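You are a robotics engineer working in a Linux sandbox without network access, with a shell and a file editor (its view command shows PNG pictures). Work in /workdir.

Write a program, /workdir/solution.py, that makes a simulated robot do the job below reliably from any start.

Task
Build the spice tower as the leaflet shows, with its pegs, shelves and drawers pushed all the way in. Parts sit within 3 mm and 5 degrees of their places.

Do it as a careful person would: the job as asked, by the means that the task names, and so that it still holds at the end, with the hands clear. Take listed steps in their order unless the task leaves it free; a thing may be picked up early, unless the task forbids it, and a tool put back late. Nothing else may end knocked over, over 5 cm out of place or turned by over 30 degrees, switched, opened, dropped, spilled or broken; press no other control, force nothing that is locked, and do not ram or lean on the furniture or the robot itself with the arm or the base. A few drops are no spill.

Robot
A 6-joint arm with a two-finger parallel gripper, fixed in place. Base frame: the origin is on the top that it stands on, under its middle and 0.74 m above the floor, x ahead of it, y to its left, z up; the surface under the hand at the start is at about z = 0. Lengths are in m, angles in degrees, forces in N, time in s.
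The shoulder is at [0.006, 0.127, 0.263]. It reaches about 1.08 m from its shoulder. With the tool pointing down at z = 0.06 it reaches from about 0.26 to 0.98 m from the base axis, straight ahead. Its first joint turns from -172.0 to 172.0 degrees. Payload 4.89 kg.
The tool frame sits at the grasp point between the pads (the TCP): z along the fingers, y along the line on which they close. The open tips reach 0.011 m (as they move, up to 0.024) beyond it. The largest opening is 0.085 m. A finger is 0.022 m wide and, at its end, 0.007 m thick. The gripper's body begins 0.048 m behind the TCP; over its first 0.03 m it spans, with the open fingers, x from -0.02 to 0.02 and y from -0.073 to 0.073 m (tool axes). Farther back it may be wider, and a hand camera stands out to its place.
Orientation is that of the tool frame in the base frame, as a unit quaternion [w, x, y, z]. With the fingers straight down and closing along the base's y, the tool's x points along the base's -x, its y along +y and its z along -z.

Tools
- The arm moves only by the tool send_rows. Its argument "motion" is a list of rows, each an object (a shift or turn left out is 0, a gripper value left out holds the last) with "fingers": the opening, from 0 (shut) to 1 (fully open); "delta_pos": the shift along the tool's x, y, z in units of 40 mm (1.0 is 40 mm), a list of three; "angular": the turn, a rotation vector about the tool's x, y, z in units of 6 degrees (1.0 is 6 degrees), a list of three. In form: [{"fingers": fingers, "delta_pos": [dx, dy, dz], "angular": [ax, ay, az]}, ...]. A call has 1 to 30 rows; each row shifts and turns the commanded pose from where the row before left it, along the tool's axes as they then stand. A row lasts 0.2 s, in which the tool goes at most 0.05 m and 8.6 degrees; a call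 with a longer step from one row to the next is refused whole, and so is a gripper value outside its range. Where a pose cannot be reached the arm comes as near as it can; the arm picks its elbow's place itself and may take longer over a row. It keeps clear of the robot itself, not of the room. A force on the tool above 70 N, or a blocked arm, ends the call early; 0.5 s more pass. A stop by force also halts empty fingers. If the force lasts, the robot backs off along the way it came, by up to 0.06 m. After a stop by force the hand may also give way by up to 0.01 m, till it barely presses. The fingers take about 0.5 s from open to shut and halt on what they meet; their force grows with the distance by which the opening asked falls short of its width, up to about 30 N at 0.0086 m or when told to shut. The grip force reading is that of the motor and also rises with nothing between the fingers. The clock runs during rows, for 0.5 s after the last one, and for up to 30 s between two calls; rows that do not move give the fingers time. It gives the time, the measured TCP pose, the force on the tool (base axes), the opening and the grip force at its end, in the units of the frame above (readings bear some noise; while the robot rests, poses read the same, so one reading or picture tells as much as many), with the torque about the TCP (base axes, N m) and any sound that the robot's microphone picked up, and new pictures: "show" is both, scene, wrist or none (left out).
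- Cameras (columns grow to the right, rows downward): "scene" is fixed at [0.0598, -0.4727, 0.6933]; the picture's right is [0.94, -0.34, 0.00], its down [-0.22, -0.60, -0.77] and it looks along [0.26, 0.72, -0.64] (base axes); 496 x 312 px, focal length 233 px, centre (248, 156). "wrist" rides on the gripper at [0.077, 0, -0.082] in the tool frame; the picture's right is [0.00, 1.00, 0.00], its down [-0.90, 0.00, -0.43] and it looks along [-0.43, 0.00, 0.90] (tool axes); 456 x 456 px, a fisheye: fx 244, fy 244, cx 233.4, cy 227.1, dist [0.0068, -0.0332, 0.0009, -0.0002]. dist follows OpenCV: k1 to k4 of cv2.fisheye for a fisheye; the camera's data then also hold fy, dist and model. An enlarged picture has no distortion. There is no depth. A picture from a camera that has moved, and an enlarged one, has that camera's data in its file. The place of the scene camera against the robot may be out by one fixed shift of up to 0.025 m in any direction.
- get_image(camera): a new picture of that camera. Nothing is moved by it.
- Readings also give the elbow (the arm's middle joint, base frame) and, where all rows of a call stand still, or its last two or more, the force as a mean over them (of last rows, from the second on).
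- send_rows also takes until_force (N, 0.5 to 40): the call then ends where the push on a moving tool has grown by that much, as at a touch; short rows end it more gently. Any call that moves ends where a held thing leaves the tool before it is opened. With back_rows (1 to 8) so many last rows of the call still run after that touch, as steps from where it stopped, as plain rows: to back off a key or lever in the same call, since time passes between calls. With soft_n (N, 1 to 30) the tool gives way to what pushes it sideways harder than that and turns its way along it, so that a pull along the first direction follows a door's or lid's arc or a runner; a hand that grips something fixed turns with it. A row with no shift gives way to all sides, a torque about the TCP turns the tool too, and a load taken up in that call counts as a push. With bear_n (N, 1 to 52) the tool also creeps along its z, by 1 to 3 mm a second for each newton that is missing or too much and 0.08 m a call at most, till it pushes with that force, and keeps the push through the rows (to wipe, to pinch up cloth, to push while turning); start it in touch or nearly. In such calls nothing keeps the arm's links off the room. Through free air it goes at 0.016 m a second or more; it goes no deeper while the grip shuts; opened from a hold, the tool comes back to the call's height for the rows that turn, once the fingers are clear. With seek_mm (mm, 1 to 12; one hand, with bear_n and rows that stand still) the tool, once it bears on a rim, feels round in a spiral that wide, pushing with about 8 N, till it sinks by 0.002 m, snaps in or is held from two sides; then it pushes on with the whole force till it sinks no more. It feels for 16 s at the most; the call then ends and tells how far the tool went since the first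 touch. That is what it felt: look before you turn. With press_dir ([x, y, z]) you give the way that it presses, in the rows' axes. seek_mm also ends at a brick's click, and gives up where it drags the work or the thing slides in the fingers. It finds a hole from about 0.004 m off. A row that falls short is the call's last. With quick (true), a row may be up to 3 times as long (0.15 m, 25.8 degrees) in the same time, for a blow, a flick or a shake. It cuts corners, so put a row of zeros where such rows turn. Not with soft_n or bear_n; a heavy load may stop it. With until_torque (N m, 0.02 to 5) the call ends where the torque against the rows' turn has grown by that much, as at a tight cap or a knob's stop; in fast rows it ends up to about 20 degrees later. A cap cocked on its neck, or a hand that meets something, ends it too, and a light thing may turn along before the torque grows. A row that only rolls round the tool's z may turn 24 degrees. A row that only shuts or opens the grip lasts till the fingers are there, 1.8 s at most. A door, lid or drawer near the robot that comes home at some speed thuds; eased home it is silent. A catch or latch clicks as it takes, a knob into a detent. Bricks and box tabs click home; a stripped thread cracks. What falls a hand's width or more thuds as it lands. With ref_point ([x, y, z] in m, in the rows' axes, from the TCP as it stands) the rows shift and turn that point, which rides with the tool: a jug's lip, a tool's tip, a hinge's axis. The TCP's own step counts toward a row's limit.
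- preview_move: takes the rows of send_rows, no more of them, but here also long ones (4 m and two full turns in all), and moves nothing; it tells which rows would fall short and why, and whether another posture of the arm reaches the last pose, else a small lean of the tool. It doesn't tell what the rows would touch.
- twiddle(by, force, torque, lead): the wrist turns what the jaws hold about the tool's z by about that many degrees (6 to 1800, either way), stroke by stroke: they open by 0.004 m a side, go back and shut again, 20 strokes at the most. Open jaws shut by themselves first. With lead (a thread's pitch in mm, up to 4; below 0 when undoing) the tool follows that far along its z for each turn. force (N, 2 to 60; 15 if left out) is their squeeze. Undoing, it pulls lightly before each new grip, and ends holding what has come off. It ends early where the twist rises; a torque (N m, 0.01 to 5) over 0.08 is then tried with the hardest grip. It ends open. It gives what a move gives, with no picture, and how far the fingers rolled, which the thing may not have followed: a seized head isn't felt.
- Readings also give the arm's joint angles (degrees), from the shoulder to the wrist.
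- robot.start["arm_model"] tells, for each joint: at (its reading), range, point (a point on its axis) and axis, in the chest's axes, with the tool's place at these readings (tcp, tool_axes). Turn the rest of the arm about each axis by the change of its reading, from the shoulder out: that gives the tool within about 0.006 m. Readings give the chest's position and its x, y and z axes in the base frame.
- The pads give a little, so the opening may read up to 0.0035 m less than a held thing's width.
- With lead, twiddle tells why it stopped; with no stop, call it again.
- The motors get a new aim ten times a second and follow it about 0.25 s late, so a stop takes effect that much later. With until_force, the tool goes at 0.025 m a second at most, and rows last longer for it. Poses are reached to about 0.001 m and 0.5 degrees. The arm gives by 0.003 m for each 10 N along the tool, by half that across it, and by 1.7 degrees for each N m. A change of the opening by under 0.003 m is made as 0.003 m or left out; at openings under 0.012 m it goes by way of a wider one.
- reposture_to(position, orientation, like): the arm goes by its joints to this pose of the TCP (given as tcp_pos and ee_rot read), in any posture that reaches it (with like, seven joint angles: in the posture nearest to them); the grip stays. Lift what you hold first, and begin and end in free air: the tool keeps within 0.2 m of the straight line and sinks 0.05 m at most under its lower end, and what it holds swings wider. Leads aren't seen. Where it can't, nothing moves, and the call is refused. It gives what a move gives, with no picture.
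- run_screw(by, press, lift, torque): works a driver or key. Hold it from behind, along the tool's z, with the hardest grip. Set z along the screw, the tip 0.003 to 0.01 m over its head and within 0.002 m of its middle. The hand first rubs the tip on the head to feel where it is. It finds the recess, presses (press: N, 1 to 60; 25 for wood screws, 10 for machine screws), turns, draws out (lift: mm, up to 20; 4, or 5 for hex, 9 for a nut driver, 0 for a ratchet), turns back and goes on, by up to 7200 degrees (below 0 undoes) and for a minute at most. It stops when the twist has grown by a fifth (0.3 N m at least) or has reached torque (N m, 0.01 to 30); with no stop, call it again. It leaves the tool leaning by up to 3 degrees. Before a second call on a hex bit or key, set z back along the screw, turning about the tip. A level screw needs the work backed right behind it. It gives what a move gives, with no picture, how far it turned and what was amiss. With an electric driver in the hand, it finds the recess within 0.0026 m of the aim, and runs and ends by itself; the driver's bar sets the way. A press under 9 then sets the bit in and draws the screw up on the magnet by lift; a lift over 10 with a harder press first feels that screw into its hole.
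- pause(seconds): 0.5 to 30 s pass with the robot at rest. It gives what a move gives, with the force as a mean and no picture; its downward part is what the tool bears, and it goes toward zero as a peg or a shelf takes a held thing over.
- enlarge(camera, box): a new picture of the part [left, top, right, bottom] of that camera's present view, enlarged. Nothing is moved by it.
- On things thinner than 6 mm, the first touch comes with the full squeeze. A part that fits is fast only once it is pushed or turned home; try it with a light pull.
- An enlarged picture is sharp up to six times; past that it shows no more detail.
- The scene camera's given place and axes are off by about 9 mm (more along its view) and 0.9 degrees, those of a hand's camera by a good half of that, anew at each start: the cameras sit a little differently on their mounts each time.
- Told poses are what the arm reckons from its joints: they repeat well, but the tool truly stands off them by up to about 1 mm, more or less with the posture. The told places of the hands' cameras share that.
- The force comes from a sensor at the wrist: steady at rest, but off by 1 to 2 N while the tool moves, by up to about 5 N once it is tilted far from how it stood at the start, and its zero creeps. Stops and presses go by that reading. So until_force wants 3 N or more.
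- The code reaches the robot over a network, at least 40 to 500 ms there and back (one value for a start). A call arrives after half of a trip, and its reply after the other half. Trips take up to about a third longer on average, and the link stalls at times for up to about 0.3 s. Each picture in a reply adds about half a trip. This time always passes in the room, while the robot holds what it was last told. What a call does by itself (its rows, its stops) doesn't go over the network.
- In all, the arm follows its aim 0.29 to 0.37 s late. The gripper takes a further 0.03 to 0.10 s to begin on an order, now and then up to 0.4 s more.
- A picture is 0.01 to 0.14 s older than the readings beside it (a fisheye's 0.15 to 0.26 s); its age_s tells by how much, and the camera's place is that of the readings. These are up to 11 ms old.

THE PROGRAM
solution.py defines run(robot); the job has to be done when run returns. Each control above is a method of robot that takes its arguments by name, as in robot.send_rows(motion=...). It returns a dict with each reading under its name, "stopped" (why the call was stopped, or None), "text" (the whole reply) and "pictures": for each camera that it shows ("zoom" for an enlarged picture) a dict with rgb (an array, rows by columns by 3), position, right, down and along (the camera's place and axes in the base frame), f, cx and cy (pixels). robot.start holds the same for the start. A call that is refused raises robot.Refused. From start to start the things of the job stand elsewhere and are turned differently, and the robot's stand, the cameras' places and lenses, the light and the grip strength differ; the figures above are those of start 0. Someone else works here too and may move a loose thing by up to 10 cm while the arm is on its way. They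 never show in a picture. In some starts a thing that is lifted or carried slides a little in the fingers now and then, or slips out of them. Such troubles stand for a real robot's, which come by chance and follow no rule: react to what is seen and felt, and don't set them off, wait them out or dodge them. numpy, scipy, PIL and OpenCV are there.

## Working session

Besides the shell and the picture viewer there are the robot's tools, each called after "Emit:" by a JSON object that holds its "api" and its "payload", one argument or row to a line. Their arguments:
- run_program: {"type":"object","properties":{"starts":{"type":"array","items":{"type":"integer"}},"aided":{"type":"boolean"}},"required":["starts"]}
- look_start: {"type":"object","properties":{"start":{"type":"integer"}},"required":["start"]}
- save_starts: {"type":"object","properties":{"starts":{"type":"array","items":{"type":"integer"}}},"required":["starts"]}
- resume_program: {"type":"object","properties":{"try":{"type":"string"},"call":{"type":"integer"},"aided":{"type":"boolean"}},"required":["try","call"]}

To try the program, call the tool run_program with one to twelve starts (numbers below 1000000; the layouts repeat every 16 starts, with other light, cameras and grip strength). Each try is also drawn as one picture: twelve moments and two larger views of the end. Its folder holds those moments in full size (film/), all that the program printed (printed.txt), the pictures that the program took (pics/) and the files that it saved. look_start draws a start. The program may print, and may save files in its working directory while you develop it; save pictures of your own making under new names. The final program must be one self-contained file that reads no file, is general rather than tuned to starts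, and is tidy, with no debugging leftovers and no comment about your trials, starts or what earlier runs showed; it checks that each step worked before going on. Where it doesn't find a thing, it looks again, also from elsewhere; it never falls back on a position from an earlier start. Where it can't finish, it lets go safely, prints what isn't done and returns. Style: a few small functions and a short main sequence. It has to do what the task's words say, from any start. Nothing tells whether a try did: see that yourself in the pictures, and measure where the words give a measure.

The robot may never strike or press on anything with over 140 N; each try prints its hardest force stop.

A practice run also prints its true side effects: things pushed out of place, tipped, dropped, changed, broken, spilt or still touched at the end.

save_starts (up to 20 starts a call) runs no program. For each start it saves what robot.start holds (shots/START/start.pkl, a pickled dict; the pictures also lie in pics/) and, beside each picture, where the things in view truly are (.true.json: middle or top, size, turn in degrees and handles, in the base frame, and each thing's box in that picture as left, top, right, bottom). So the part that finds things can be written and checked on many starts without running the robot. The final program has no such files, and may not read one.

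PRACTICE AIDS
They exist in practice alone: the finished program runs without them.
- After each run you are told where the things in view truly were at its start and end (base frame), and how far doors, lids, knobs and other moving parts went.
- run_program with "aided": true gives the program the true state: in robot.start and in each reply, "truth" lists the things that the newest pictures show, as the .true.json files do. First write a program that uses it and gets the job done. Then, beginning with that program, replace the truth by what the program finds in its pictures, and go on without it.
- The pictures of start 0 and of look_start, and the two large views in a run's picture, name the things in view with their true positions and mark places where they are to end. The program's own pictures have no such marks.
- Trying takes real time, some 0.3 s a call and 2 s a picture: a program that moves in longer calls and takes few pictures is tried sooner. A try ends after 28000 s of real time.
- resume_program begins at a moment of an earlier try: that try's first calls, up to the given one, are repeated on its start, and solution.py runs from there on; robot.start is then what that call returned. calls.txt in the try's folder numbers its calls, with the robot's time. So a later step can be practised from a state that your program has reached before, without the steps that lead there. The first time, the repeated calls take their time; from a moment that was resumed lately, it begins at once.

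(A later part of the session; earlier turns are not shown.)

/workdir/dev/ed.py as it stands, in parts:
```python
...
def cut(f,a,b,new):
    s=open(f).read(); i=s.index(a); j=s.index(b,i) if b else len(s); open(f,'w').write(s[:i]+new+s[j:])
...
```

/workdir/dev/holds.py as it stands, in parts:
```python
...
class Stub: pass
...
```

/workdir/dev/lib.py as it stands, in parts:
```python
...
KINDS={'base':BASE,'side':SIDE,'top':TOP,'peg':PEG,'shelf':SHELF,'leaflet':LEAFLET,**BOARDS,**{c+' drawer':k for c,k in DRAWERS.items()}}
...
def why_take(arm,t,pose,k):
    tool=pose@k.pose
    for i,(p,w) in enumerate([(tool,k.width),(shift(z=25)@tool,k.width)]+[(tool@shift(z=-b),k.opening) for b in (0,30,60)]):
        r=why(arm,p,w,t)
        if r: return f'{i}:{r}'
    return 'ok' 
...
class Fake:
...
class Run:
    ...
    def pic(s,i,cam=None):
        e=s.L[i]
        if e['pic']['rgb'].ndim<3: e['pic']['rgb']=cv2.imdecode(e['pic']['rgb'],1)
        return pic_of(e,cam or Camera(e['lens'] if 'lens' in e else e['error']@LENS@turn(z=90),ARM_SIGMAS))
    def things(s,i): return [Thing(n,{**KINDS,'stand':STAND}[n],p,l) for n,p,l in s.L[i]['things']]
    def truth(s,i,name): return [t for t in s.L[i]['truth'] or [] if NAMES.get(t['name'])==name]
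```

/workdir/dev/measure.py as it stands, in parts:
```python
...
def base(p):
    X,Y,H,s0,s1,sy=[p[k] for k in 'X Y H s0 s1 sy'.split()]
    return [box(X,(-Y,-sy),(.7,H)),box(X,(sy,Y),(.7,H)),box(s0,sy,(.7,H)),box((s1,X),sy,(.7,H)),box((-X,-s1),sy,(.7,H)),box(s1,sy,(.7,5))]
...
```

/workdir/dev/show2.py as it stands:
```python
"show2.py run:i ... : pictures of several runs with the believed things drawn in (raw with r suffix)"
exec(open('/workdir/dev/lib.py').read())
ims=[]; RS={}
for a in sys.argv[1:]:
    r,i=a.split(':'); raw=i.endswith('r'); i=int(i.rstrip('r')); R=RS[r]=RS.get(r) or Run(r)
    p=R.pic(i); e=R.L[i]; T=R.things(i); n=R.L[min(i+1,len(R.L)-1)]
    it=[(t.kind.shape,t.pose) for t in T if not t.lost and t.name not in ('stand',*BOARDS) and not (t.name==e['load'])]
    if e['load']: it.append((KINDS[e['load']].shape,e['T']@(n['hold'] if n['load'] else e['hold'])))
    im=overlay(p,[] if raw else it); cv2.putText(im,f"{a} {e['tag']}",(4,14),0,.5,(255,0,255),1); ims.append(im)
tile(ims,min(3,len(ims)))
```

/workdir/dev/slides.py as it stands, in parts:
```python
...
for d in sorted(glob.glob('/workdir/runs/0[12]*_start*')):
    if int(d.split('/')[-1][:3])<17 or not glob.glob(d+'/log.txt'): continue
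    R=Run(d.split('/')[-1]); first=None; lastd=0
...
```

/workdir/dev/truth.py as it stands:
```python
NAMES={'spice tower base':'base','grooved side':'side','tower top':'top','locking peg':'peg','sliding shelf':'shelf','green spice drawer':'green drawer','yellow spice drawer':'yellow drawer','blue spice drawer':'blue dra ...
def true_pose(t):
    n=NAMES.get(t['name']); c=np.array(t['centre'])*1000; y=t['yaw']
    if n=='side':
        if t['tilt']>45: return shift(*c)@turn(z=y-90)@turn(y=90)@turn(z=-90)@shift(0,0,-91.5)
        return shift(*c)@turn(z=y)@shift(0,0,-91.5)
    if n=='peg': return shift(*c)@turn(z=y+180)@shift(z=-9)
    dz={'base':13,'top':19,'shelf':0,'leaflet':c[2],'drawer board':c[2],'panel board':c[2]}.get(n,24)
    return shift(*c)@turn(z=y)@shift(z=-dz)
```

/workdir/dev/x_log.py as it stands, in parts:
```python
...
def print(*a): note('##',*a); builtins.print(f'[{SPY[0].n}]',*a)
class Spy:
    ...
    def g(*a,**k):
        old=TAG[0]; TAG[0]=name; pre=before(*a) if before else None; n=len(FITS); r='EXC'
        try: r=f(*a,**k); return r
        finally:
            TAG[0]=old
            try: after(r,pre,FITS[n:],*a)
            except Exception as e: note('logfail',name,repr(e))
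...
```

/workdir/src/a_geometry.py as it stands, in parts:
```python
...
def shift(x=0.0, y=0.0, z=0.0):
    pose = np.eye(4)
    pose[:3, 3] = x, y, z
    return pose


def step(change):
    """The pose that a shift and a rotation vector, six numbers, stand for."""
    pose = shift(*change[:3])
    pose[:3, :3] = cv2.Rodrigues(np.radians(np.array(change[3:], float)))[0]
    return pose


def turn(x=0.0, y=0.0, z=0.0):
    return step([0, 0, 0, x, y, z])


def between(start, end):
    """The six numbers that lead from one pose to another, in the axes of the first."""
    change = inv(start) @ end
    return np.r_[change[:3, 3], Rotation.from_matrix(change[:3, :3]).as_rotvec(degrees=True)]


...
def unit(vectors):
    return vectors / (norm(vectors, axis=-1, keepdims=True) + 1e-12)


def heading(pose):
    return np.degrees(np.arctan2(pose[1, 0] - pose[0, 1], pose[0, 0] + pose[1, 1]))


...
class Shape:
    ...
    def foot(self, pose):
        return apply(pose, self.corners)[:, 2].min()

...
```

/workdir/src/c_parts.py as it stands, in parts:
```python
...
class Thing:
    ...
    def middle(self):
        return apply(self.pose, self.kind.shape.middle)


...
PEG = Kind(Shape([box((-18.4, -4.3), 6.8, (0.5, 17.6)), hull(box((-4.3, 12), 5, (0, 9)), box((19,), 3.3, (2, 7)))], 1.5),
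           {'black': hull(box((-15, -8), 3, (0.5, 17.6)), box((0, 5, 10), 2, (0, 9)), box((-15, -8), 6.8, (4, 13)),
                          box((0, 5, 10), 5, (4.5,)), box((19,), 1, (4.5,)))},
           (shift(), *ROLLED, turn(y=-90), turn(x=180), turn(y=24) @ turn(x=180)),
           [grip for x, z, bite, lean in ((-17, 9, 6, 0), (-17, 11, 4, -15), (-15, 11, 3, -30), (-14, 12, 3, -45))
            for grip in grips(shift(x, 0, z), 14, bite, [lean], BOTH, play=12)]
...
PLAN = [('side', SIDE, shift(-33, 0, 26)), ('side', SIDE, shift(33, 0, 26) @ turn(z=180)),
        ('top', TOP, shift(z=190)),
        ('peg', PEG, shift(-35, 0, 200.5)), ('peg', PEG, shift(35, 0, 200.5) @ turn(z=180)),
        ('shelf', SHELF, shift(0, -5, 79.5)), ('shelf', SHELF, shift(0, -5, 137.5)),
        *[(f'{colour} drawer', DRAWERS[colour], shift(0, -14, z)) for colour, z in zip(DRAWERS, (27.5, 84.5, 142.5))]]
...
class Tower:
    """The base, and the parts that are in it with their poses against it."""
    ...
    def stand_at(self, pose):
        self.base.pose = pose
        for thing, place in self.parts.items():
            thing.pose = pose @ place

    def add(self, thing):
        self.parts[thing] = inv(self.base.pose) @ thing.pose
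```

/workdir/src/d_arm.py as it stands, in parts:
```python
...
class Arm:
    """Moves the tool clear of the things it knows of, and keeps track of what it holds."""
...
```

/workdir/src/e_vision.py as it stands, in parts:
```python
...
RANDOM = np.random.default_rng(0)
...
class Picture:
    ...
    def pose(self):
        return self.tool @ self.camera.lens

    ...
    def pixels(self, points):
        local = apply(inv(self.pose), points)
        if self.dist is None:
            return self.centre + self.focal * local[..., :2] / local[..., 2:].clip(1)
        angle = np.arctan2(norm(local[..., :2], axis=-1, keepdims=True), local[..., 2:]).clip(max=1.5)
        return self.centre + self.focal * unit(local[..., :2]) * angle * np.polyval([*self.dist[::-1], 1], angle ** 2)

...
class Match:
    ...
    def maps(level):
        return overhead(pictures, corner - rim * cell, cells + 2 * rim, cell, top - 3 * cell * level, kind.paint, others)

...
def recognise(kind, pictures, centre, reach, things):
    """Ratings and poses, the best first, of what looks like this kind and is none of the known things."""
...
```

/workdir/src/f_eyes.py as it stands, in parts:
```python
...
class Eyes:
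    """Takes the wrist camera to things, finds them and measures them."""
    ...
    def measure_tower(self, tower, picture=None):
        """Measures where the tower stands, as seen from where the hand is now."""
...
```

```bash
cd /workdir && sed -i "s#glob.glob(d+'/log.txt')#glob.glob(d+'/log.pkl')#" dev/slides.py && python dev/slides.py | cut -c1-150; ls runs | wc -l; du -sh runs; df -h . | tail -1
```

```text
/017_start4 163 shelf moved(tool) [-1.9 -1.4 -0.6] gravity(tool) [ 0.3 -0.1  0.9] tilt 2 believed 3 com(tool) [-37.1  -0.5  24.3]
019_start14 13 leaflet moved(tool) [-48.4   5.7  27.6] gravity(tool) [0.  0.5 0.9] tilt 0 believed 1 com(tool) [  0.2  17.7 138.3]
019_start14 63 side moved(tool) [-10.8   0.9   9.2] gravity(tool) [-0.7  0.   0.7] tilt 90 believed 90 com(tool) [20.8 -0.5 59.8]
019_start14 80 side moved(tool) [ 5.8 -0.1  7.2] gravity(tool) [ 0.7 -0.   0.7] tilt 3 believed 0 com(tool) [13.5 -0.6 66.4]
019_start14 89 side moved(tool) [-0.2  2.4 -0.5] gravity(tool) [0.8 0.  0.6] tilt 0 believed 0 com(tool) [29.2 -1.6 55.7]
019_start14 107 top moved(tool) [-2.  -0.5  1.7] gravity(tool) [-0. -0.  1.] tilt 0 believed 0 com(tool) [ 1.2  0.6 19.6]
019_start14 139 leaflet moved(tool) [ 1.6  2.7 -0.3] gravity(tool) [0.  0.5 0.9] tilt 2 believed 1 com(tool) [ -1.7  17.1 136.2]
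/019_start5 21 leaflet moved(tool) [ 0.5  2.2 -0.1] gravity(tool) [-0.   0.5  0.9] tilt 1 believed 1 com(tool) [ -4.9  17.6 140.7]
020_start10 58 side moved(tool) [-1.6  2.  -0.3] gravity(tool) [0.9 0.  0.4] tilt 0 believed 0 com(tool) [38.8 -1.  49.9]
020_start10 102 shelf moved(tool) [-1.7 -1.  -1.1] gravity(tool) [ 0.3 -0.   0.9] tilt 0 believed 0 com(tool) [-35.5  -0.1  23.3]
020_start14 12 leaflet moved(tool) [-1.1  3.3 -0.7] gravity(tool) [-0.   0.5  0.9] tilt 1 believed 1 com(tool) [ -3.5  15.4 139.1]
020_start14 56 side moved(tool) [1.  0.  3.3] gravity(tool) [ 0.7 -0.   0.7] tilt 0 believed 0 com(tool) [20.2 -0.2 60.3]
020_start14 65 side moved(tool) [5.5 1.6 2.4] gravity(tool) [ 0.8 -0.   0.6] tilt 1 believed 0 com(tool) [29.8 -1.1 55.6]
020_start14 241 leaflet moved(tool) [-0.6  2.6  0.1] gravity(tool) [-0.   0.5  0.9] tilt 1 believed 1 com(tool) [ -4.1  16.7 139.7]
020_start14 242 leaflet moved(tool) [-13.3   3.1  22.1] gravity(tool) [-0.   0.5  0.9] tilt 1 believed 0 com(tool) [ -4.1  16.7 139.7]
/020_start2 84 side moved(tool) [-2.4 -0.4  3.8] gravity(tool) [0.9 0.  0.4] tilt 4 believed 0 com(tool) [37.4  0.7 50.7]
/020_start2 102 peg moved(tool) [-0.8  2.3 -0.3] gravity(tool) [ 0. -0.  1.] tilt 0 believed 0 com(tool) [17.6 -1.4 18.1]
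/020_start2 122 shelf moved(tool) [ 0.  -0.2  3.3] gravity(tool) [0.3 0.  0.9] tilt 5 believed 0 com(tool) [-35.7   0.9  22.3]
/020_start2 136 shelf moved(tool) [ 0.2 -0.1  2.6] gravity(tool) [0.3 0.  0.9] tilt 4 believed 0 com(tool) [-34.8   0.5  22.4]
/020_start2 146 green drawer moved(tool) [-1.3  0.1  2.8] gravity(tool) [ 0. -0.  1.] tilt 4 believed 0 com(tool) [-32.3   0.   15.3]
020_start23 141 leaflet moved(tool) [ 0.7  3.5 -0.3] gravity(tool) [-0.   0.5  0.9] tilt 1 believed 1 com(tool) [ -3.2  15.6 140.1]
020_start27 11 leaflet moved(tool) [-0.4  3.3  0.2] gravity(tool) [-0.   0.5  0.9] tilt 1 believed 1 com(tool) [ -5.4  15.8 137.5]
/020_start5 12 leaflet moved(tool) [-1.   2.6  0.2] gravity(tool) [-0.   0.5  0.9] tilt 1 believed 1 com(tool) [ -4.6  16.5 139.7]
/020_start5 112 peg moved(tool) [-0.7  0.1 -5.1] gravity(tool) [-0.1  0.   1. ] tilt 20 believed 0 com(tool) [16.1  0.  17.2]
/020_start5 145 leaflet moved(tool) [-0.1  2.4 -0.3] gravity(tool) [-0.   0.5  0.9] tilt 0 believed 0 com(tool) [ -3.5  17.  142.2]
/020_start8 13 leaflet moved(tool) [0.4 2.4 0.6] gravity(tool) [0.  0.5 0.9] tilt 1 believed 0 com(tool) [ -3.6  17.2 140. ]
/020_start8 226 leaflet moved(tool) [-0.8  2.1  0.6] gravity(tool) [-0.   0.5  0.9] tilt 1 believed 1 com(tool) [ -2.9  17.6 139.5]
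/020_start9 55 peg moved(tool) [-0.2  1.5  4.2] gravity(tool) [ 0. -0.  1.] tilt 89 believed 90 com(tool) [11.7 -0.5 24.3]
61
3.1G	runs
/dev/vda        252G  4.5G   77G   6% /
```

```bash
cd /workdir && cat > /tmp/q.py <<'E'
exec(open('/workdir/dev/lib.py').read())
np.set_printoptions(precision=1,suppress=True,linewidth=200)
def state(run,i):
    R=Run(run); arm=Arm(Fake(0)); arm.things=R.things(i); return arm
for run,i in (('020_start14',101),('020_start9',140),('020_start0',93),('020_start3',75),('020_start0',47),('020_start3',37)):
    arm=state(run,i)
    for t in arm.things:
        if t.name=='peg' and abs(t.pose[2,2])<.9 and t.middle[2]<100:
            print(run,i,t.middle,'foot',round(t.kind.shape.foot(t.pose),1),'up',t.pose[2,:3],'base',[u.pose[:2,3] for u in arm.things if u.name=='base'])
            print('  ',[(k,why_take(arm,t,t.pose,g)) for k,g in enumerate(PEG.grips) if k>=40 and (t.pose@g.pose)[2,2]<-.6 and abs((t.pose@g.pose)[2,1])<.3])
E
python /tmp/q.py; grep -E "take peg|Setback" runs/020_start9/log.txt | cut -c1-70 | head -20
```

```text
020_start14 101 [ 185.8 -537.3   14.4] foot 7.6 up [-0.  1.  0.] base [array([ 420.6, -478.4])]
   [(40, 'ok'), (41, 'ok'), (42, 'ok'), (43, 'ok'), (44, '0:stand-9,panel board-2'), (45, '0:stand-9,panel board-2'), (68, '0:panel board-2,top-51,side-33'), (69, '0:panel board-2,top-51,side-33'), (70, 'ok'), (71, 'ok'), (92, '0:ik[(6, 179)]'), (93, '0:panel board-3'), (94, '0:ik[(6, 179)]'), (95, '0:panel board-0'), (96, '0:ik[(6, 179)]'), (97, 'ok'), (98, '0:ik[(6, 179)]'), (99, '0:panel board-0'), (100, '0:ik[(6, 179)]'), (101, '0:stand-1,panel board-11')]
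020_start9 140 [ 538.7 -665.6   14.4] foot 7.6 up [0. 1. 0.] base [array([ 489.7, -448. ])]
   [(40, 'ok'), (41, 'ok'), (42, '3:ik[(3, 0)]'), (43, '3:ik[(3, 0)]'), (44, '0:ik[(3, 0)]'), (45, '0:ik[(3, 0)]'), (68, '0:panel board-2,top-65,side-55,side-63,peg-6'), (69, '0:panel board-2,top-65,side-55,side-63,peg-6'), (70, '0:top-37,side-28,side-24,peg-22'), (71, '0:top-37,side-28,side-24,peg-22'), (92, '0:ik[(3, 0)]'), (93, '0:ik[(3, 0)]'), (94, '0:panel board-0'), (95, '0:panel board-0'), (96, 'ok'), (97, 'ok'), (98, '0:panel board-0'), (99, '0:panel board-0'), (100, '0:leaflet-40,panel board-3'), (101, '0:leaflet-40,panel board-11')]
020_start0 93 [ 616.1 -108.9    5.7] foot -1.1 up [ 0.  1. -0.] base [array([712.8, -47. ])]
   [(40, '0:panel board-1'), (41, '0:panel board-1'), (42, '0:panel board-1'), (43, '0:panel board-1'), (44, '0:table-3'), (45, '0:table-3'), (68, '0:table-3'), (69, '0:table-3'), (70, '0:panel board-0,top-10,side-8'), (71, '0:panel board-0,top-10,side-8'), (92, '0:table-4'), (93, '0:table-4'), (94, '0:table-1'), (95, '0:table-1'), (96, '0:panel board-1,side-1,side-2'), (97, '0:panel board-1,top-12,side-3'), (98, '0:table-1'), (99, '0:table-1'), (100, '0:table-4'), (101, '0:table-4')]
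020_start3 75 [ 351.7 -453.9    6.4] foot -0.4 up [0. 1. 0.] base [array([ 458.6, -447.5])]
   [(40, '0:top-4'), (41, '0:top-4'), (42, '0:side-1'), (43, '0:side-1'), (44, '0:table-2'), (45, '0:ik[(6, -173)]'), (68, '0:table-2'), (69, '0:table-2'), (70, '0:panel board-0,top-11,side-9'), (71, '0:panel board-0,top-11,side-9'), (92, '0:table-3'), (93, '0:table-3'), (94, '0:table-0'), (95, '0:table-0'), (96, '0:panel board-1,top-2,side-7'), (97, '0:panel board-1,top-16,side-9'), (98, '0:table-0'), (99, '0:table-0'), (100, '0:table-3'), (101, '0:table-3')]
020_start0 47 [ 616.1 -108.9    5.7] foot -1.1 up [ 0.  1. -0.] base [array([617.4,  32.4])]
   [(40, '0:panel board-1'), (41, '0:panel board-1'), (42, '0:panel board-1'), (43, '0:panel board-1'), (44, '0:table-3'), (45, '0:table-3'), (68, '0:table-3'), (69, '0:table-3'), (70, '0:panel board-0'), (71, '0:panel board-0'), (92, '0:table-4'), (93, '0:table-4'), (94, '0:table-1'), (95, '0:table-1'), (96, '0:panel board-1'), (97, '0:panel board-1'), (98, '0:table-1'), (99, '0:table-1'), (100, '0:table-4'), (101, '0:table-4')]
020_start3 37 [ 351.7 -453.9    6.4] foot -0.4 up [0. 1. 0.] base [array([ 457.4, -447.8])]
   [(40, '2:panel board-1'), (41, '2:panel board-1'), (42, '2:panel board-4'), (43, '2:panel board-4'), (44, '0:table-2'), (45, '0:ik[(6, -173)]'), (68, '0:table-2'), (69, '0:table-2'), (70, '0:panel board-0,side-8'), (71, '0:panel board-0,side-8'), (92, '0:table-3'), (93, '0:table-3'), (94, '0:table-0'), (95, '0:table-0'), (96, '0:panel board-1'), (97, '0:panel board-1'), (98, '0:table-0'), (99, '0:table-0'), (100, '0:table-3'), (101, '0:table-3')]
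[87 p40 t340] ## Setback: the base slipped out of the fingers.
[106 p47 t398] ## Setback: the base slipped out of the fingers.
[115 p51 t424] take peg 40
[230 p88 t664] take peg 0
[265 p98 t725] take peg 40
[286 p104 t782] take peg 40
[307 p110 t838] take peg 40
[328 p116 t895] take peg 40
[349 p122 t951] take peg 40
[357 p124 t986] ## Setback: the peg slipped out of the fingers.
[361 p126 t993] take peg 40
[382 p132 t1050] take peg 40
[403 p138 t1106] take peg 40
[415 p142 t1144] ## Setback: the peg slipped out of the fingers.
[419 p144 t1150] take peg 40
[440 p150 t1205] take peg 40
[461 p156 t1260] take peg 40
[482 p162 t1316] take peg 40
[503 p168 t1370] take peg 40
[520 p172 t1418] ## Setback: the peg cannot be taken the right way.
```

```bash
cd /workdir && r(){ awk -v a=$2 -v b=$3 '{n=substr($1,2)+0; if(n>=a&&n<=b) print}' runs/020_start$1/log.txt | sed 's/  */ /g' | cut -c1-${4:-170}; }; grep inspect runs/020_start2/log.txt | sed 's/  */ /g' | cut -c1-150; echo == 1; r 1 104 270 120 | grep -v "spot side False" | head -30
```

```text
[194 p80 t644] inspect side [45.47, 45.47] [ 0.1 -0.1 0. -0. -0. -0.1] err[ 1.1 -0.9 -0.6] tilt 0.1/0
[222 p89 t698] inspect side [50.45, 50.45] [-0.1 -0.1 -0.1 -0. 0. 0.1] err[ 0.8 -0.2 -0.6] tilt 0.1/0
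[251 p98 t750] inspect top [45.45, 45.45] [-0. -0.2 -0.4 0.2 0.1 -0.1] err[-0.1 -0. -1. ] tilt 0.4/0
[287 p108 t821] inspect peg [44.47, 44.47] [-1.1 0.2 -0.2 -0.3 0.1 0.1] err[ 0.3 -0.3 -0.3] tilt 0.2/0
[323 p118 t887] inspect peg [46.54, 47.54] [-0.9 -0.2 0. 0. 0.1 -0.1] err[ 0.5 -0. -0.3] tilt 0.2/0
[380 p132 t990] inspect shelf [28.33, 28.32] [-0.1 0.6 0.2 0. -0.1 -0.1] err[ 0.2 -1.3 1.2] tilt 0.0/0
[421 p142 t1066] inspect shelf [33.33, 33.33] [ 0. -0.3 0.1 -0.7 0.1 0. ] err[-1.1 -1.7 1.2] tilt 0.8/0
[483 p158 t1205] inspect green drawer [39.18, 39.18] [-0.5 0.6 0.1 0.6 -0.2 -0.3] err[ 1.8 -2.2 1.3] tilt 0.6/0
[567 p182 t1367] inspect yellow drawer [40.16, 40.16] [ 0.4 0.9 -0.5 0.7 0.5 0.6] err[ 1.2 -1.2 1.8] tilt 0.8/0
[607 p192 t1441] inspect blue drawer [30.11, 36.13] [ 0.5 -0. -0.2 0.3 0.7 0.1] err[ 0.5 -1.5 2. ] tilt 0.7/0
[611 p194 t1447] inspect blue drawer [36.13, 36.13] [ 0.6 -0.1 -0.2 0.4 1. -0.1] err[ 0. -0.9 2. ] tilt 1.1/0
[615 p196 t1454] inspect yellow drawer [39.15, 38.15] [ 0.5 1.5 -0.8 0.9 0.5 0.8] err[ 1.8 -1.8 1.6] tilt 0.9/0
[619 p198 t1460] inspect green drawer [39.18, 38.18] [-0.6 0.9 0.2 0.9 -0.3 -0.3] err[ 1.5 -1.2 1.3] tilt 0.9/0
[623 p200 t1467] inspect shelf [-5.79, -13.79] False err[-0.4 -0.9 1. ] tilt 0.8/0
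== 1
[105 p46 t402] confirm side [51.29] [-0. 0. -0. 0. -0.1 0. ] err[-0.5 -0.6 -0.5] tilt 90.0/90
[107 p46 t408] ease -0.64 off [ 0.1 0.4 0.4 -0.1 0.1 -0.1] F [ 0. -0. -0.1]
[108 p47 t408] confirm side [52.24] [ 0.1 -0. -0.3 0. -0.1 -0. ] err[-0.5 -0.9 -0.4] tilt 89.9/90
[111 p48 t411] hold [53.23, 54.23, 53.23, 54.23, 53.23] [ 0.3 0.3 -0.5 0.1 -0.3 0.3] err[-1.1 -0.1 -0.5] tilt 89.8/90
[111 p48 t411] insert
[112 p48 t414] stop stopped in row 7: the held thing left the tool; the commande None
[112 p48 t414] done w 0.00
[112 p48 t414] ## Setback: the side slipped out of the fingers.
[112 p48 t414] STEP 0 side cpu 215.46
[124 p54 t459] spot side True [0.51] [ 350. -731. 16.] err[-4.1 0.1 -0.3] tilt 89.7/90
[124 p54 t459] ## Setback: the side cannot be taken the right way.
[124 p54 t459] STEP 0 side cpu 257.63
[128 p56 t485] spot side True [0.33] [ 330. -748. 51.] err[-3.8 0.4 -0.1] tilt 89.5/90
[194 p89 t752] ## Setback: the side is nowhere to be seen.
[194 p89 t752] STEP 0 side cpu 426.09
[248 p116 t972] spot side True [0.35] [ 351. -239. 7.] err[ 15.2 509.8 -47.1] tilt 87.1/90
[248 p116 t972] take side 3
[251 p117 t986] confirm side [39.3] [-0.8 0.3 -0.5 0.1 0.2 -1.1] err[-3.3 -0.1 -0.1] tilt 89.6/90
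[253 p117 t989] stop stopped in row 3: the force on the tool changed by as much a None
[253 p117 t989] ease 37.63 off [-0. 0. 0. 0. -0. 0.] F [ 0.3 -0.7 0.2]
[255 p117 t992] ## Setback: the fingers met something on their way to the side.
[255 p117 t992] STEP 0 side cpu 555.15
[259 p119 t1000] spot side True [0.48] [ 331. -748. 51.] err[-0.2 0. -0.4] tilt 90.1/90
[259 p119 t1000] ## Setback: the side cannot be taken the right way.
[259 p119 t1000] STEP 0 side cpu 572.14
[263 p121 t1023] spot side True [0.47] [ 334. -748. 51.] err[ 0.2 -0.3 -1.3] tilt 90.0/90
[267 p123 t1040] spot side True [0.35] [ 349. -238. 4.] err[ 15. 510.1 -46.7] tilt 86.8/90
[267 p123 t1040] ## Setback: the side cannot be taken the right way.
[267 p123 t1040] ## Not done: side, side, top, peg, peg, shelf, shelf, green drawer, yellow drawer, blue drawer
[268 p123 t1060] END cpu 598.25
```

```bash
cd /workdir && python dev/show2.py 020_start1:53 020_start1:55 020_start1:115 020_start1:120 020_start2:199 020_start2:200
```

```text
(no output)
```

View /workdir/view/a.png

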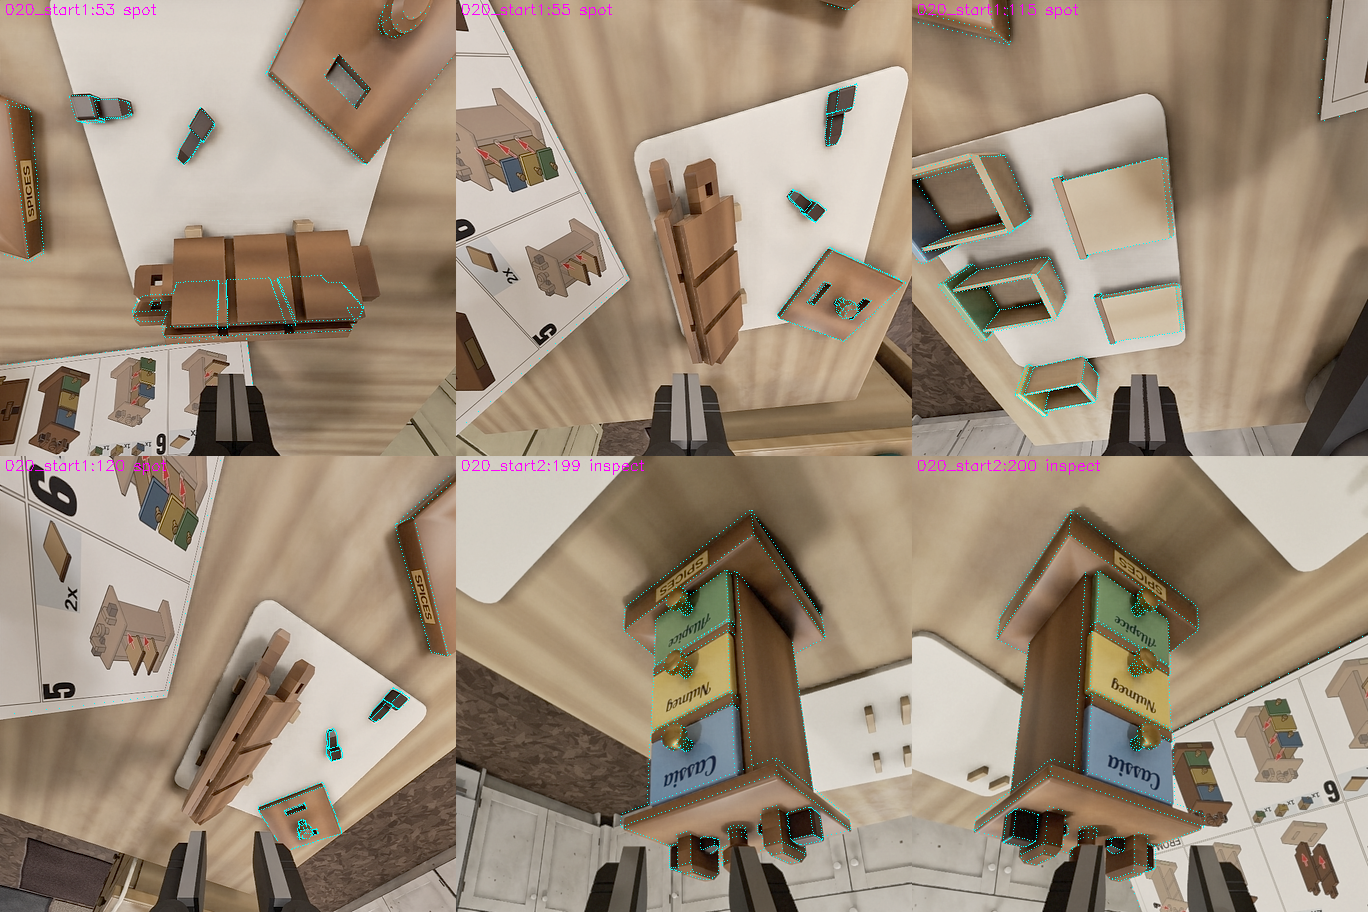

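```bash
cd /workdir
cat > /tmp/q.py <<'E'
exec(open('/workdir/dev/lib.py').read())
np.set_printoptions(precision=1,suppress=True,linewidth=200)
def ray(p,uv,x):
    L=p.camera.lens; d=L[:3,:3]@np.r_[(np.array(uv)-p.centre)/p.focal,1]; o=L[:3,3]; return o+d*(x-o[0])/d[0]
for run,i,pts in (('020_start22',97,[(165,200),(318,200),(240,210),(162,216),(138,226)]),('020_start10',103,[(152,225),(316,225),(232,235),(148,246),(122,262)]),('020_start8',97,[(245,418),(278,405),(190,400)])):
    p=Run(run).pic(i)
    for x in (20,30,37.5): print(run,x,[ray(p,uv,x)[1:] for uv in pts])
E
python /tmp/q.py; cat dev/holds.py; nproc; python -c "import threadpoolctl" ; python -c "import numpy; numpy.show_config()" | grep -iE "name|thread" | head
```

```text
020_start22 20 [array([-13.7, -53.1]), array([ 12.9, -52.9]), array([ -0.8, -54.4]), array([-13.9, -55.4]), array([-17.7, -56.8])]
020_start22 30 [array([-12.5, -57.9]), array([  9.7, -57.8]), array([ -1.7, -59.1]), array([-12.6, -59.8]), array([-15.7, -61. ])]
020_start22 37.5 [array([-11.5, -61.6]), array([  7.3, -61.4]), array([ -2.4, -62.5]), array([-11.7, -63.2]), array([-14.3, -64.2])]
020_start10 20 [array([-13.3, -52.1]), array([ 12.8, -52. ]), array([ -0.6, -53.3]), array([-13.4, -54.7]), array([-16.8, -56.5])]
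020_start10 30 [array([-11.5, -56.3]), array([ 10.2, -56.3]), array([ -0.9, -57.4]), array([-11.5, -58.5]), array([-14.4, -60. ])]
020_start10 37.5 [array([-10.1, -59.5]), array([  8.3, -59.5]), array([ -1.1, -60.4]), array([-10.1, -61.3]), array([-12.5, -62.6])]
020_start8 20 [array([ -0.9, -55.2]), array([  2.8, -53.9]), array([ -6.8, -53.3])]
020_start8 30 [array([ -1.8, -61. ]), array([  1.3, -59.9]), array([ -6.7, -59.5])]
020_start8 37.5 [array([ -2.5, -65.4]), array([  0.1, -64.4]), array([ -6.6, -64. ])]
"holds.py kind tag run... : replays in-hand / between-finger fits"
exec(open('/workdir/dev/lib.py').read())
np.set_printoptions(precision=1,suppress=True,linewidth=200)
class Stub: pass
def cases(name,tag,runs):
    for d in runs:
        R=Run(d)
        for i,e in enumerate(R.L):
            if e['tag']!=tag: continue
            T=R.things(i)
            if tag=='measure_hold':
                if not e['load'] or name not in e['load']: continue
                c=[t for t in T if t.name==e['load']]; t=Thing(e['load'],c[0].kind,e['T']@e['hold'])
            else:
                t=min((t for t in T if t.name not in('stand',*BOARDS)),key=lambda t:min(norm(apply(t.pose@g.pose,[0,0,0])-e['T'][:3,3]) for g in t.kind.grips))
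                if name not in t.name: continue
            tr=R.truth(i,t.name)
            if not tr: continue
            yield d,i,R,e,T,t,tr
def err(t,pose,tr):
    m=apply(pose,t.kind.shape.middle); u=min(tr,key=lambda u:norm(np.array(u['centre'])*1000-m))
    return np.r_[m-np.array(u['centre'])*1000,np.degrees(np.arccos(np.clip(pose[2,2],-1,1)))-u['tilt']]
def limited(R,i,t):
    p=R.pic(i); k=4.5/(p.focal/norm(t.middle-p.eye))
    if k>=1: return p
    e=R.L[i]; d=dict(e['pic']); n=round(456*k); k=n/456
    d['rgb']=cv2.resize(d['rgb'],(n,n),interpolation=cv2.INTER_AREA); d['f']*=k; d['cx']*=k; d['cy']*=k
    return pic_of({**e,'pic':d},p.camera)
def stub(R,i,e,T,t):
    arm=Stub(); arm.pose=e['T']; arm.width=e['w']; arm.hold=e['hold']; arm.load=t if e['load'] else None
    arm.known=lambda *but:[u for u in T if not u.lost and u not in but and not (u.name==t.name and norm(u.middle-t.middle)<30) and u.name!=e['load']]
    eyes=Eyes.__new__(Eyes); eyes.arm=arm; p=limited(R,i,t); eyes.picture=lambda *a:p
    return arm,eyes
if __name__=='__main__' and len(sys.argv)>2:
    _f=fit; S=[]
    def fit(*a): m=_f(*a); S.append(round(100*m.support)); return m
    name,tag=sys.argv[1:3]; out=[]
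    for d,i,R,e,T,t,tr in cases(name,tag,sys.argv[3:]):
        arm,eyes=stub(R,i,e,T,t); S.clear()
        if tag=='measure_hold': ok=eyes.measure_hold(); pose=arm.pose@arm.hold
        else:
            try: eyes.confirm(t); ok=True
            except Setback: ok=False
            pose=t.pose
        x=err(t,pose,tr); out.append((max(S),norm(x[:3])))
        if not ok or norm(x[:3])>2.3 or abs(x[3])>2.5: print(d,i,ok,S,x)
    print(len(out),'support pct',np.percentile([o[0] for o in out],[0,10,50,90]),'err',np.percentile([o[1] for o in out],[50,90,100]))
2
      "name": "gcc",
      "name": "cython",
      "name": "gcc",
      "name": "scipy-openblas",
      "openblas configuration": "OpenBLAS 0.3.30  USE64BITINT DYNAMIC_ARCH NO_AFFINITY Haswell MAX_THREADS=64",
      "name": "scipy-openblas",
      "openblas configuration": "OpenBLAS 0.3.30  USE64BITINT DYNAMIC_ARCH NO_AFFINITY Haswell MAX_THREADS=64",Traceback (most recent call last):
  File "<string>", line 1, in <module>
    import threadpoolctl
ModuleNotFoundError: No module named 'threadpoolctl'
numpy/__config__.py:155: UserWarning: Install `pyyaml` for better output
  warnings.warn("Install `pyyaml` for better output", stacklevel=1)
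```

```bash
cd /workdir && cat dev/ed.py; env | grep -iE "thread|omp"; cat > /tmp/q.py <<'E'
exec(open('/workdir/dev/lib.py').read())
import cProfile,pstats
R=Run('020_start2')
print([(i,e['tag']) for i,e in enumerate(R.L[:46]) if i==0 or e['tag']!=R.L[i-1]['tag']])
def go():
    for i,name in ((28,'peg'),(22,'side')):
        P=[R.pic(i),R.pic(i+1)]; T=R.things(i); t=R.truth(i,name)[0]
        t0=time.time(); c0=time.process_time()
        r=recognise(KINDS[name],P,np.array(t['centre'])*1000,45,T); print(name,r[0][0],time.time()-t0,time.process_time()-c0)
cProfile.run('go()','/tmp/prof'); pstats.Stats('/tmp/prof').sort_stats('tottime').print_stats(12)
E
python /tmp/q.py 2>&1 | grep -v '^$' | cut -c1-170; grep -E "STEP 0|END" runs/020_start{2,22}/log.txt
```

```text
def sub(f,a,b,n=1):
    s=open(f).read(); assert a in s,(f,a); open(f,'w').write(s.replace(a,b) if n==0 else s.replace(a,b,n))
def cut(f,a,b,new):
    s=open(f).read(); i=s.index(a); j=s.index(b,i) if b else len(s); open(f,'w').write(s[:i]+new+s[j:])
A,B,C,D,E,F,G,H,I=sorted(__import__('glob').glob('/workdir/src/[a-i]_*.py'))
[(0, ''), (12, 'spot'), (28, ''), (30, 'spot'), (32, ''), (34, 'spot')]
peg 0.313465509818367 4.608518600463867 4.686351818
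Traceback (most recent call last):
  File "/tmp/q.py", line 10, in <module>
    cProfile.run('go()','/tmp/prof'); pstats.Stats('/tmp/prof').sort_stats('tottime').print_stats(12)
    ~~~~~~~~~~~~^^^^^^^^^^^^^^^^^^^^
  File "<string>", line 1, in <module>
  File "/tmp/q.py", line 9, in go
    r=recognise(KINDS[name],P,np.array(t['centre'])*1000,45,T); print(name,r[0][0],time.time()-t0,time.process_time()-c0)
                                                                           ~^^^
IndexError: list index out of range
runs/020_start2/log.txt:[166 p71 t583] STEP 0 side cpu 307.87
runs/020_start2/log.txt:[786 p280 t1946] END cpu 599.51
runs/020_start22/log.txt:[103 p45 t373] STEP 0 side cpu 206.18
runs/020_start22/log.txt:[378 p128 t914] END cpu 269.97
```

```bash
cd /workdir && cat > /tmp/q2.py <<'E'
import numpy as np,time,cv2
a=np.random.rand(300,6).astype(np.float32); b=np.random.rand(6,1540).astype(np.float32)
def T(n,f):
    t=time.time(); c=time.process_time()
    for _ in range(300): f(); sum(range(20000))
    print(n,round((time.time()-t)/.3,2),round((time.process_time()-c)/.3,2)); time.sleep(.5)
T('none',lambda:0)
T('blas',lambda:a@b)
T('einsum',lambda:np.einsum('ni,im->nm',a,b))
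T('stack',lambda:(a[:,None]@b))
T('cv',lambda:cv2.gemm(a,b,1,None,0))
r=np.random.rand(300,2,6).astype(np.float32)
T('stack2',lambda:(r@b))
print(cv2.getNumThreads())
E
python /tmp/q2.py
```

```text
none 0.47 0.47
blas 0.64 1.25
einsum 1.04 1.04
stack 0.74 0.74
cv 0.9 0.9
stack2 0.73 0.73
2
```

```bash
cd /workdir && python - <<'E'
exec(open('dev/ed.py').read())
cut(E,'        u, v = ((np.float32(self.pixels','        return maps.take','''        pixels = np.float32(self.pixels[some, :, None]) + np.float32(self.rates[some]) @ np.float32(changes).T
        u, v = (pixels[:, k].astype(np.int32).clip(0, maps.shape[2 - k] - 1) for k in (0, 1))
''')
E
cat > dev/towers.py <<'E'
"towers.py runs... : replays measure_tower, from the believed and from a displaced pose"
exec(open('/workdir/dev/holds.py').read().split("if __name__")[0])
_f=fit; S=[]
def fit(*a): m=_f(*a); S.append(m); return m
res={}
for d in sys.argv[1:]:
    R=Run(d)
    for i,e in enumerate(R.L):
        if e['tag']!='measure_tower': continue
        T=R.things(i); base=[t for t in T if t.name=='base'][0]; tr=R.truth(i,'base')
        tower=Tower(base)
        for n,k,pl in PLAN:
            for t in T:
                if t.name==n and t not in tower.parts and not t.lost and norm((inv(base.pose@pl)@t.pose)[:3,3])<45 and not(n==e['load'] and norm(t.pose[:3,3]-(e['T']@e['hold'])[:3,3])<1): tower.add(t); break
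        key=(e['load'] or 'push')[-6:]+str(min(len(tower.parts),3))
        row=[]; p0=base.pose; P=R.pic(i)
        for off in (shift(),step([*RANDOM.normal(size=2)*0+50*unit(RANDOM.normal(size=2)),0,0,0,0])):
            tower.stand_at(p0@off); arm=Stub(); arm.pose=e['T']; arm.hold=e['hold']; arm.load=Thing(e['load'],KINDS[e['load']],e['T']@e['hold']) if e['load'] else None
            arm.known=lambda *but:[u for u in T if not u.lost and u not in but and (u.name!=e['load'] or u in tower.parts)]
            eyes=Eyes.__new__(Eyes); eyes.arm=arm; eyes.picture=lambda *a:P; S.clear(); base.lost=False
            try: eyes.measure_tower(tower)
            except Setback: pass
            m=max(S,key=lambda m:m.support); row+=[m.support*100,m.seen*100]
            if len(row)==2:
                x=between(shift(*np.array(tr[0]['centre'][:2])*1000)@turn(z=heading(base.pose)),base.pose) if tr else np.zeros(6); row+=[abs(x[0]),abs(x[1])]
                if m.support<.2 or max(row[2:])>2.5: print(d,i,key,np.array(row))
        res.setdefault(key,[]).append(row)
for k,v in res.items():
    v=np.array(v); print(k,len(v),'sup',np.percentile(v[:,0],[0,50]),'seen',np.percentile(v[:,1],[0,50]),'ex',np.percentile(v[:,2],[50,100]),'ey',np.percentile(v[:,3],[50,100]),'moved sup',np.percentile(v[:,4],[50,90,100]),'seen',np.percentile(v[:,5],[0,50]))
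E
time python dev/towers.py 020_start2 020_start10 020_start22 020_start23 020_start27 017_start4 020_start8
```

```text
020_start2 169 drawer3 [0.  0.9 1.8 0. ]
020_start2 177 drawer3 [0.  0.9 1.3 0.2]
020_start10 137 shelf3 [13.3 11.8  0.3  1.9]
020_start27 98 peg3 [32.2 15.   7.6  0.2]
020_start8 100 peg3 [27.7 11.3 11.4  0.2]
side0 14 sup [38.7 44. ] seen [46.2 48.8] ex [0.7 1.5] ey [0.3 1.2] moved sup [ 9.1 14.8 16.9] seen [41.4 54.4]
side1 14 sup [32.8 38.3] seen [42.6 47.1] ex [0.4 2.3] ey [0.5 1.6] moved sup [ 6.5 14.8 20. ] seen [28.2 44.8]
top2 14 sup [30.9 38.4] seen [10.4 12.2] ex [0.3 0.9] ey [0.2 1.3] moved sup [ 3.7  9.3 12.8] seen [ 0.  11.4]
peg3 28 sup [27.7 46.6] seen [ 9.  11.7] ex [ 0.5 11.4] ey [0.4 1.2] moved sup [ 4.3 13.5 17.7] seen [ 2.1 11.1]
push3 22 sup [29.3 41. ] seen [ 3.4 10.1] ex [0.8 1.9] ey [0.5 1.6] moved sup [10.4 17.6 26.2] seen [4.  9.4]
shelf3 48 sup [13.3 37. ] seen [ 6.  10.8] ex [0.5 1.6] ey [0.6 1.9] moved sup [ 7.4 16.9 22.7] seen [3.4 9. ]
drawer3 14 sup [ 0.  37.5] seen [0.9 4.5] ex [1.1 1.8] ey [0.4 1.7] moved sup [11.  16.9 18.1] seen [1.9 3.6]
real	0m59.054s
user	0m59.241s
sys	0m0.424s
```

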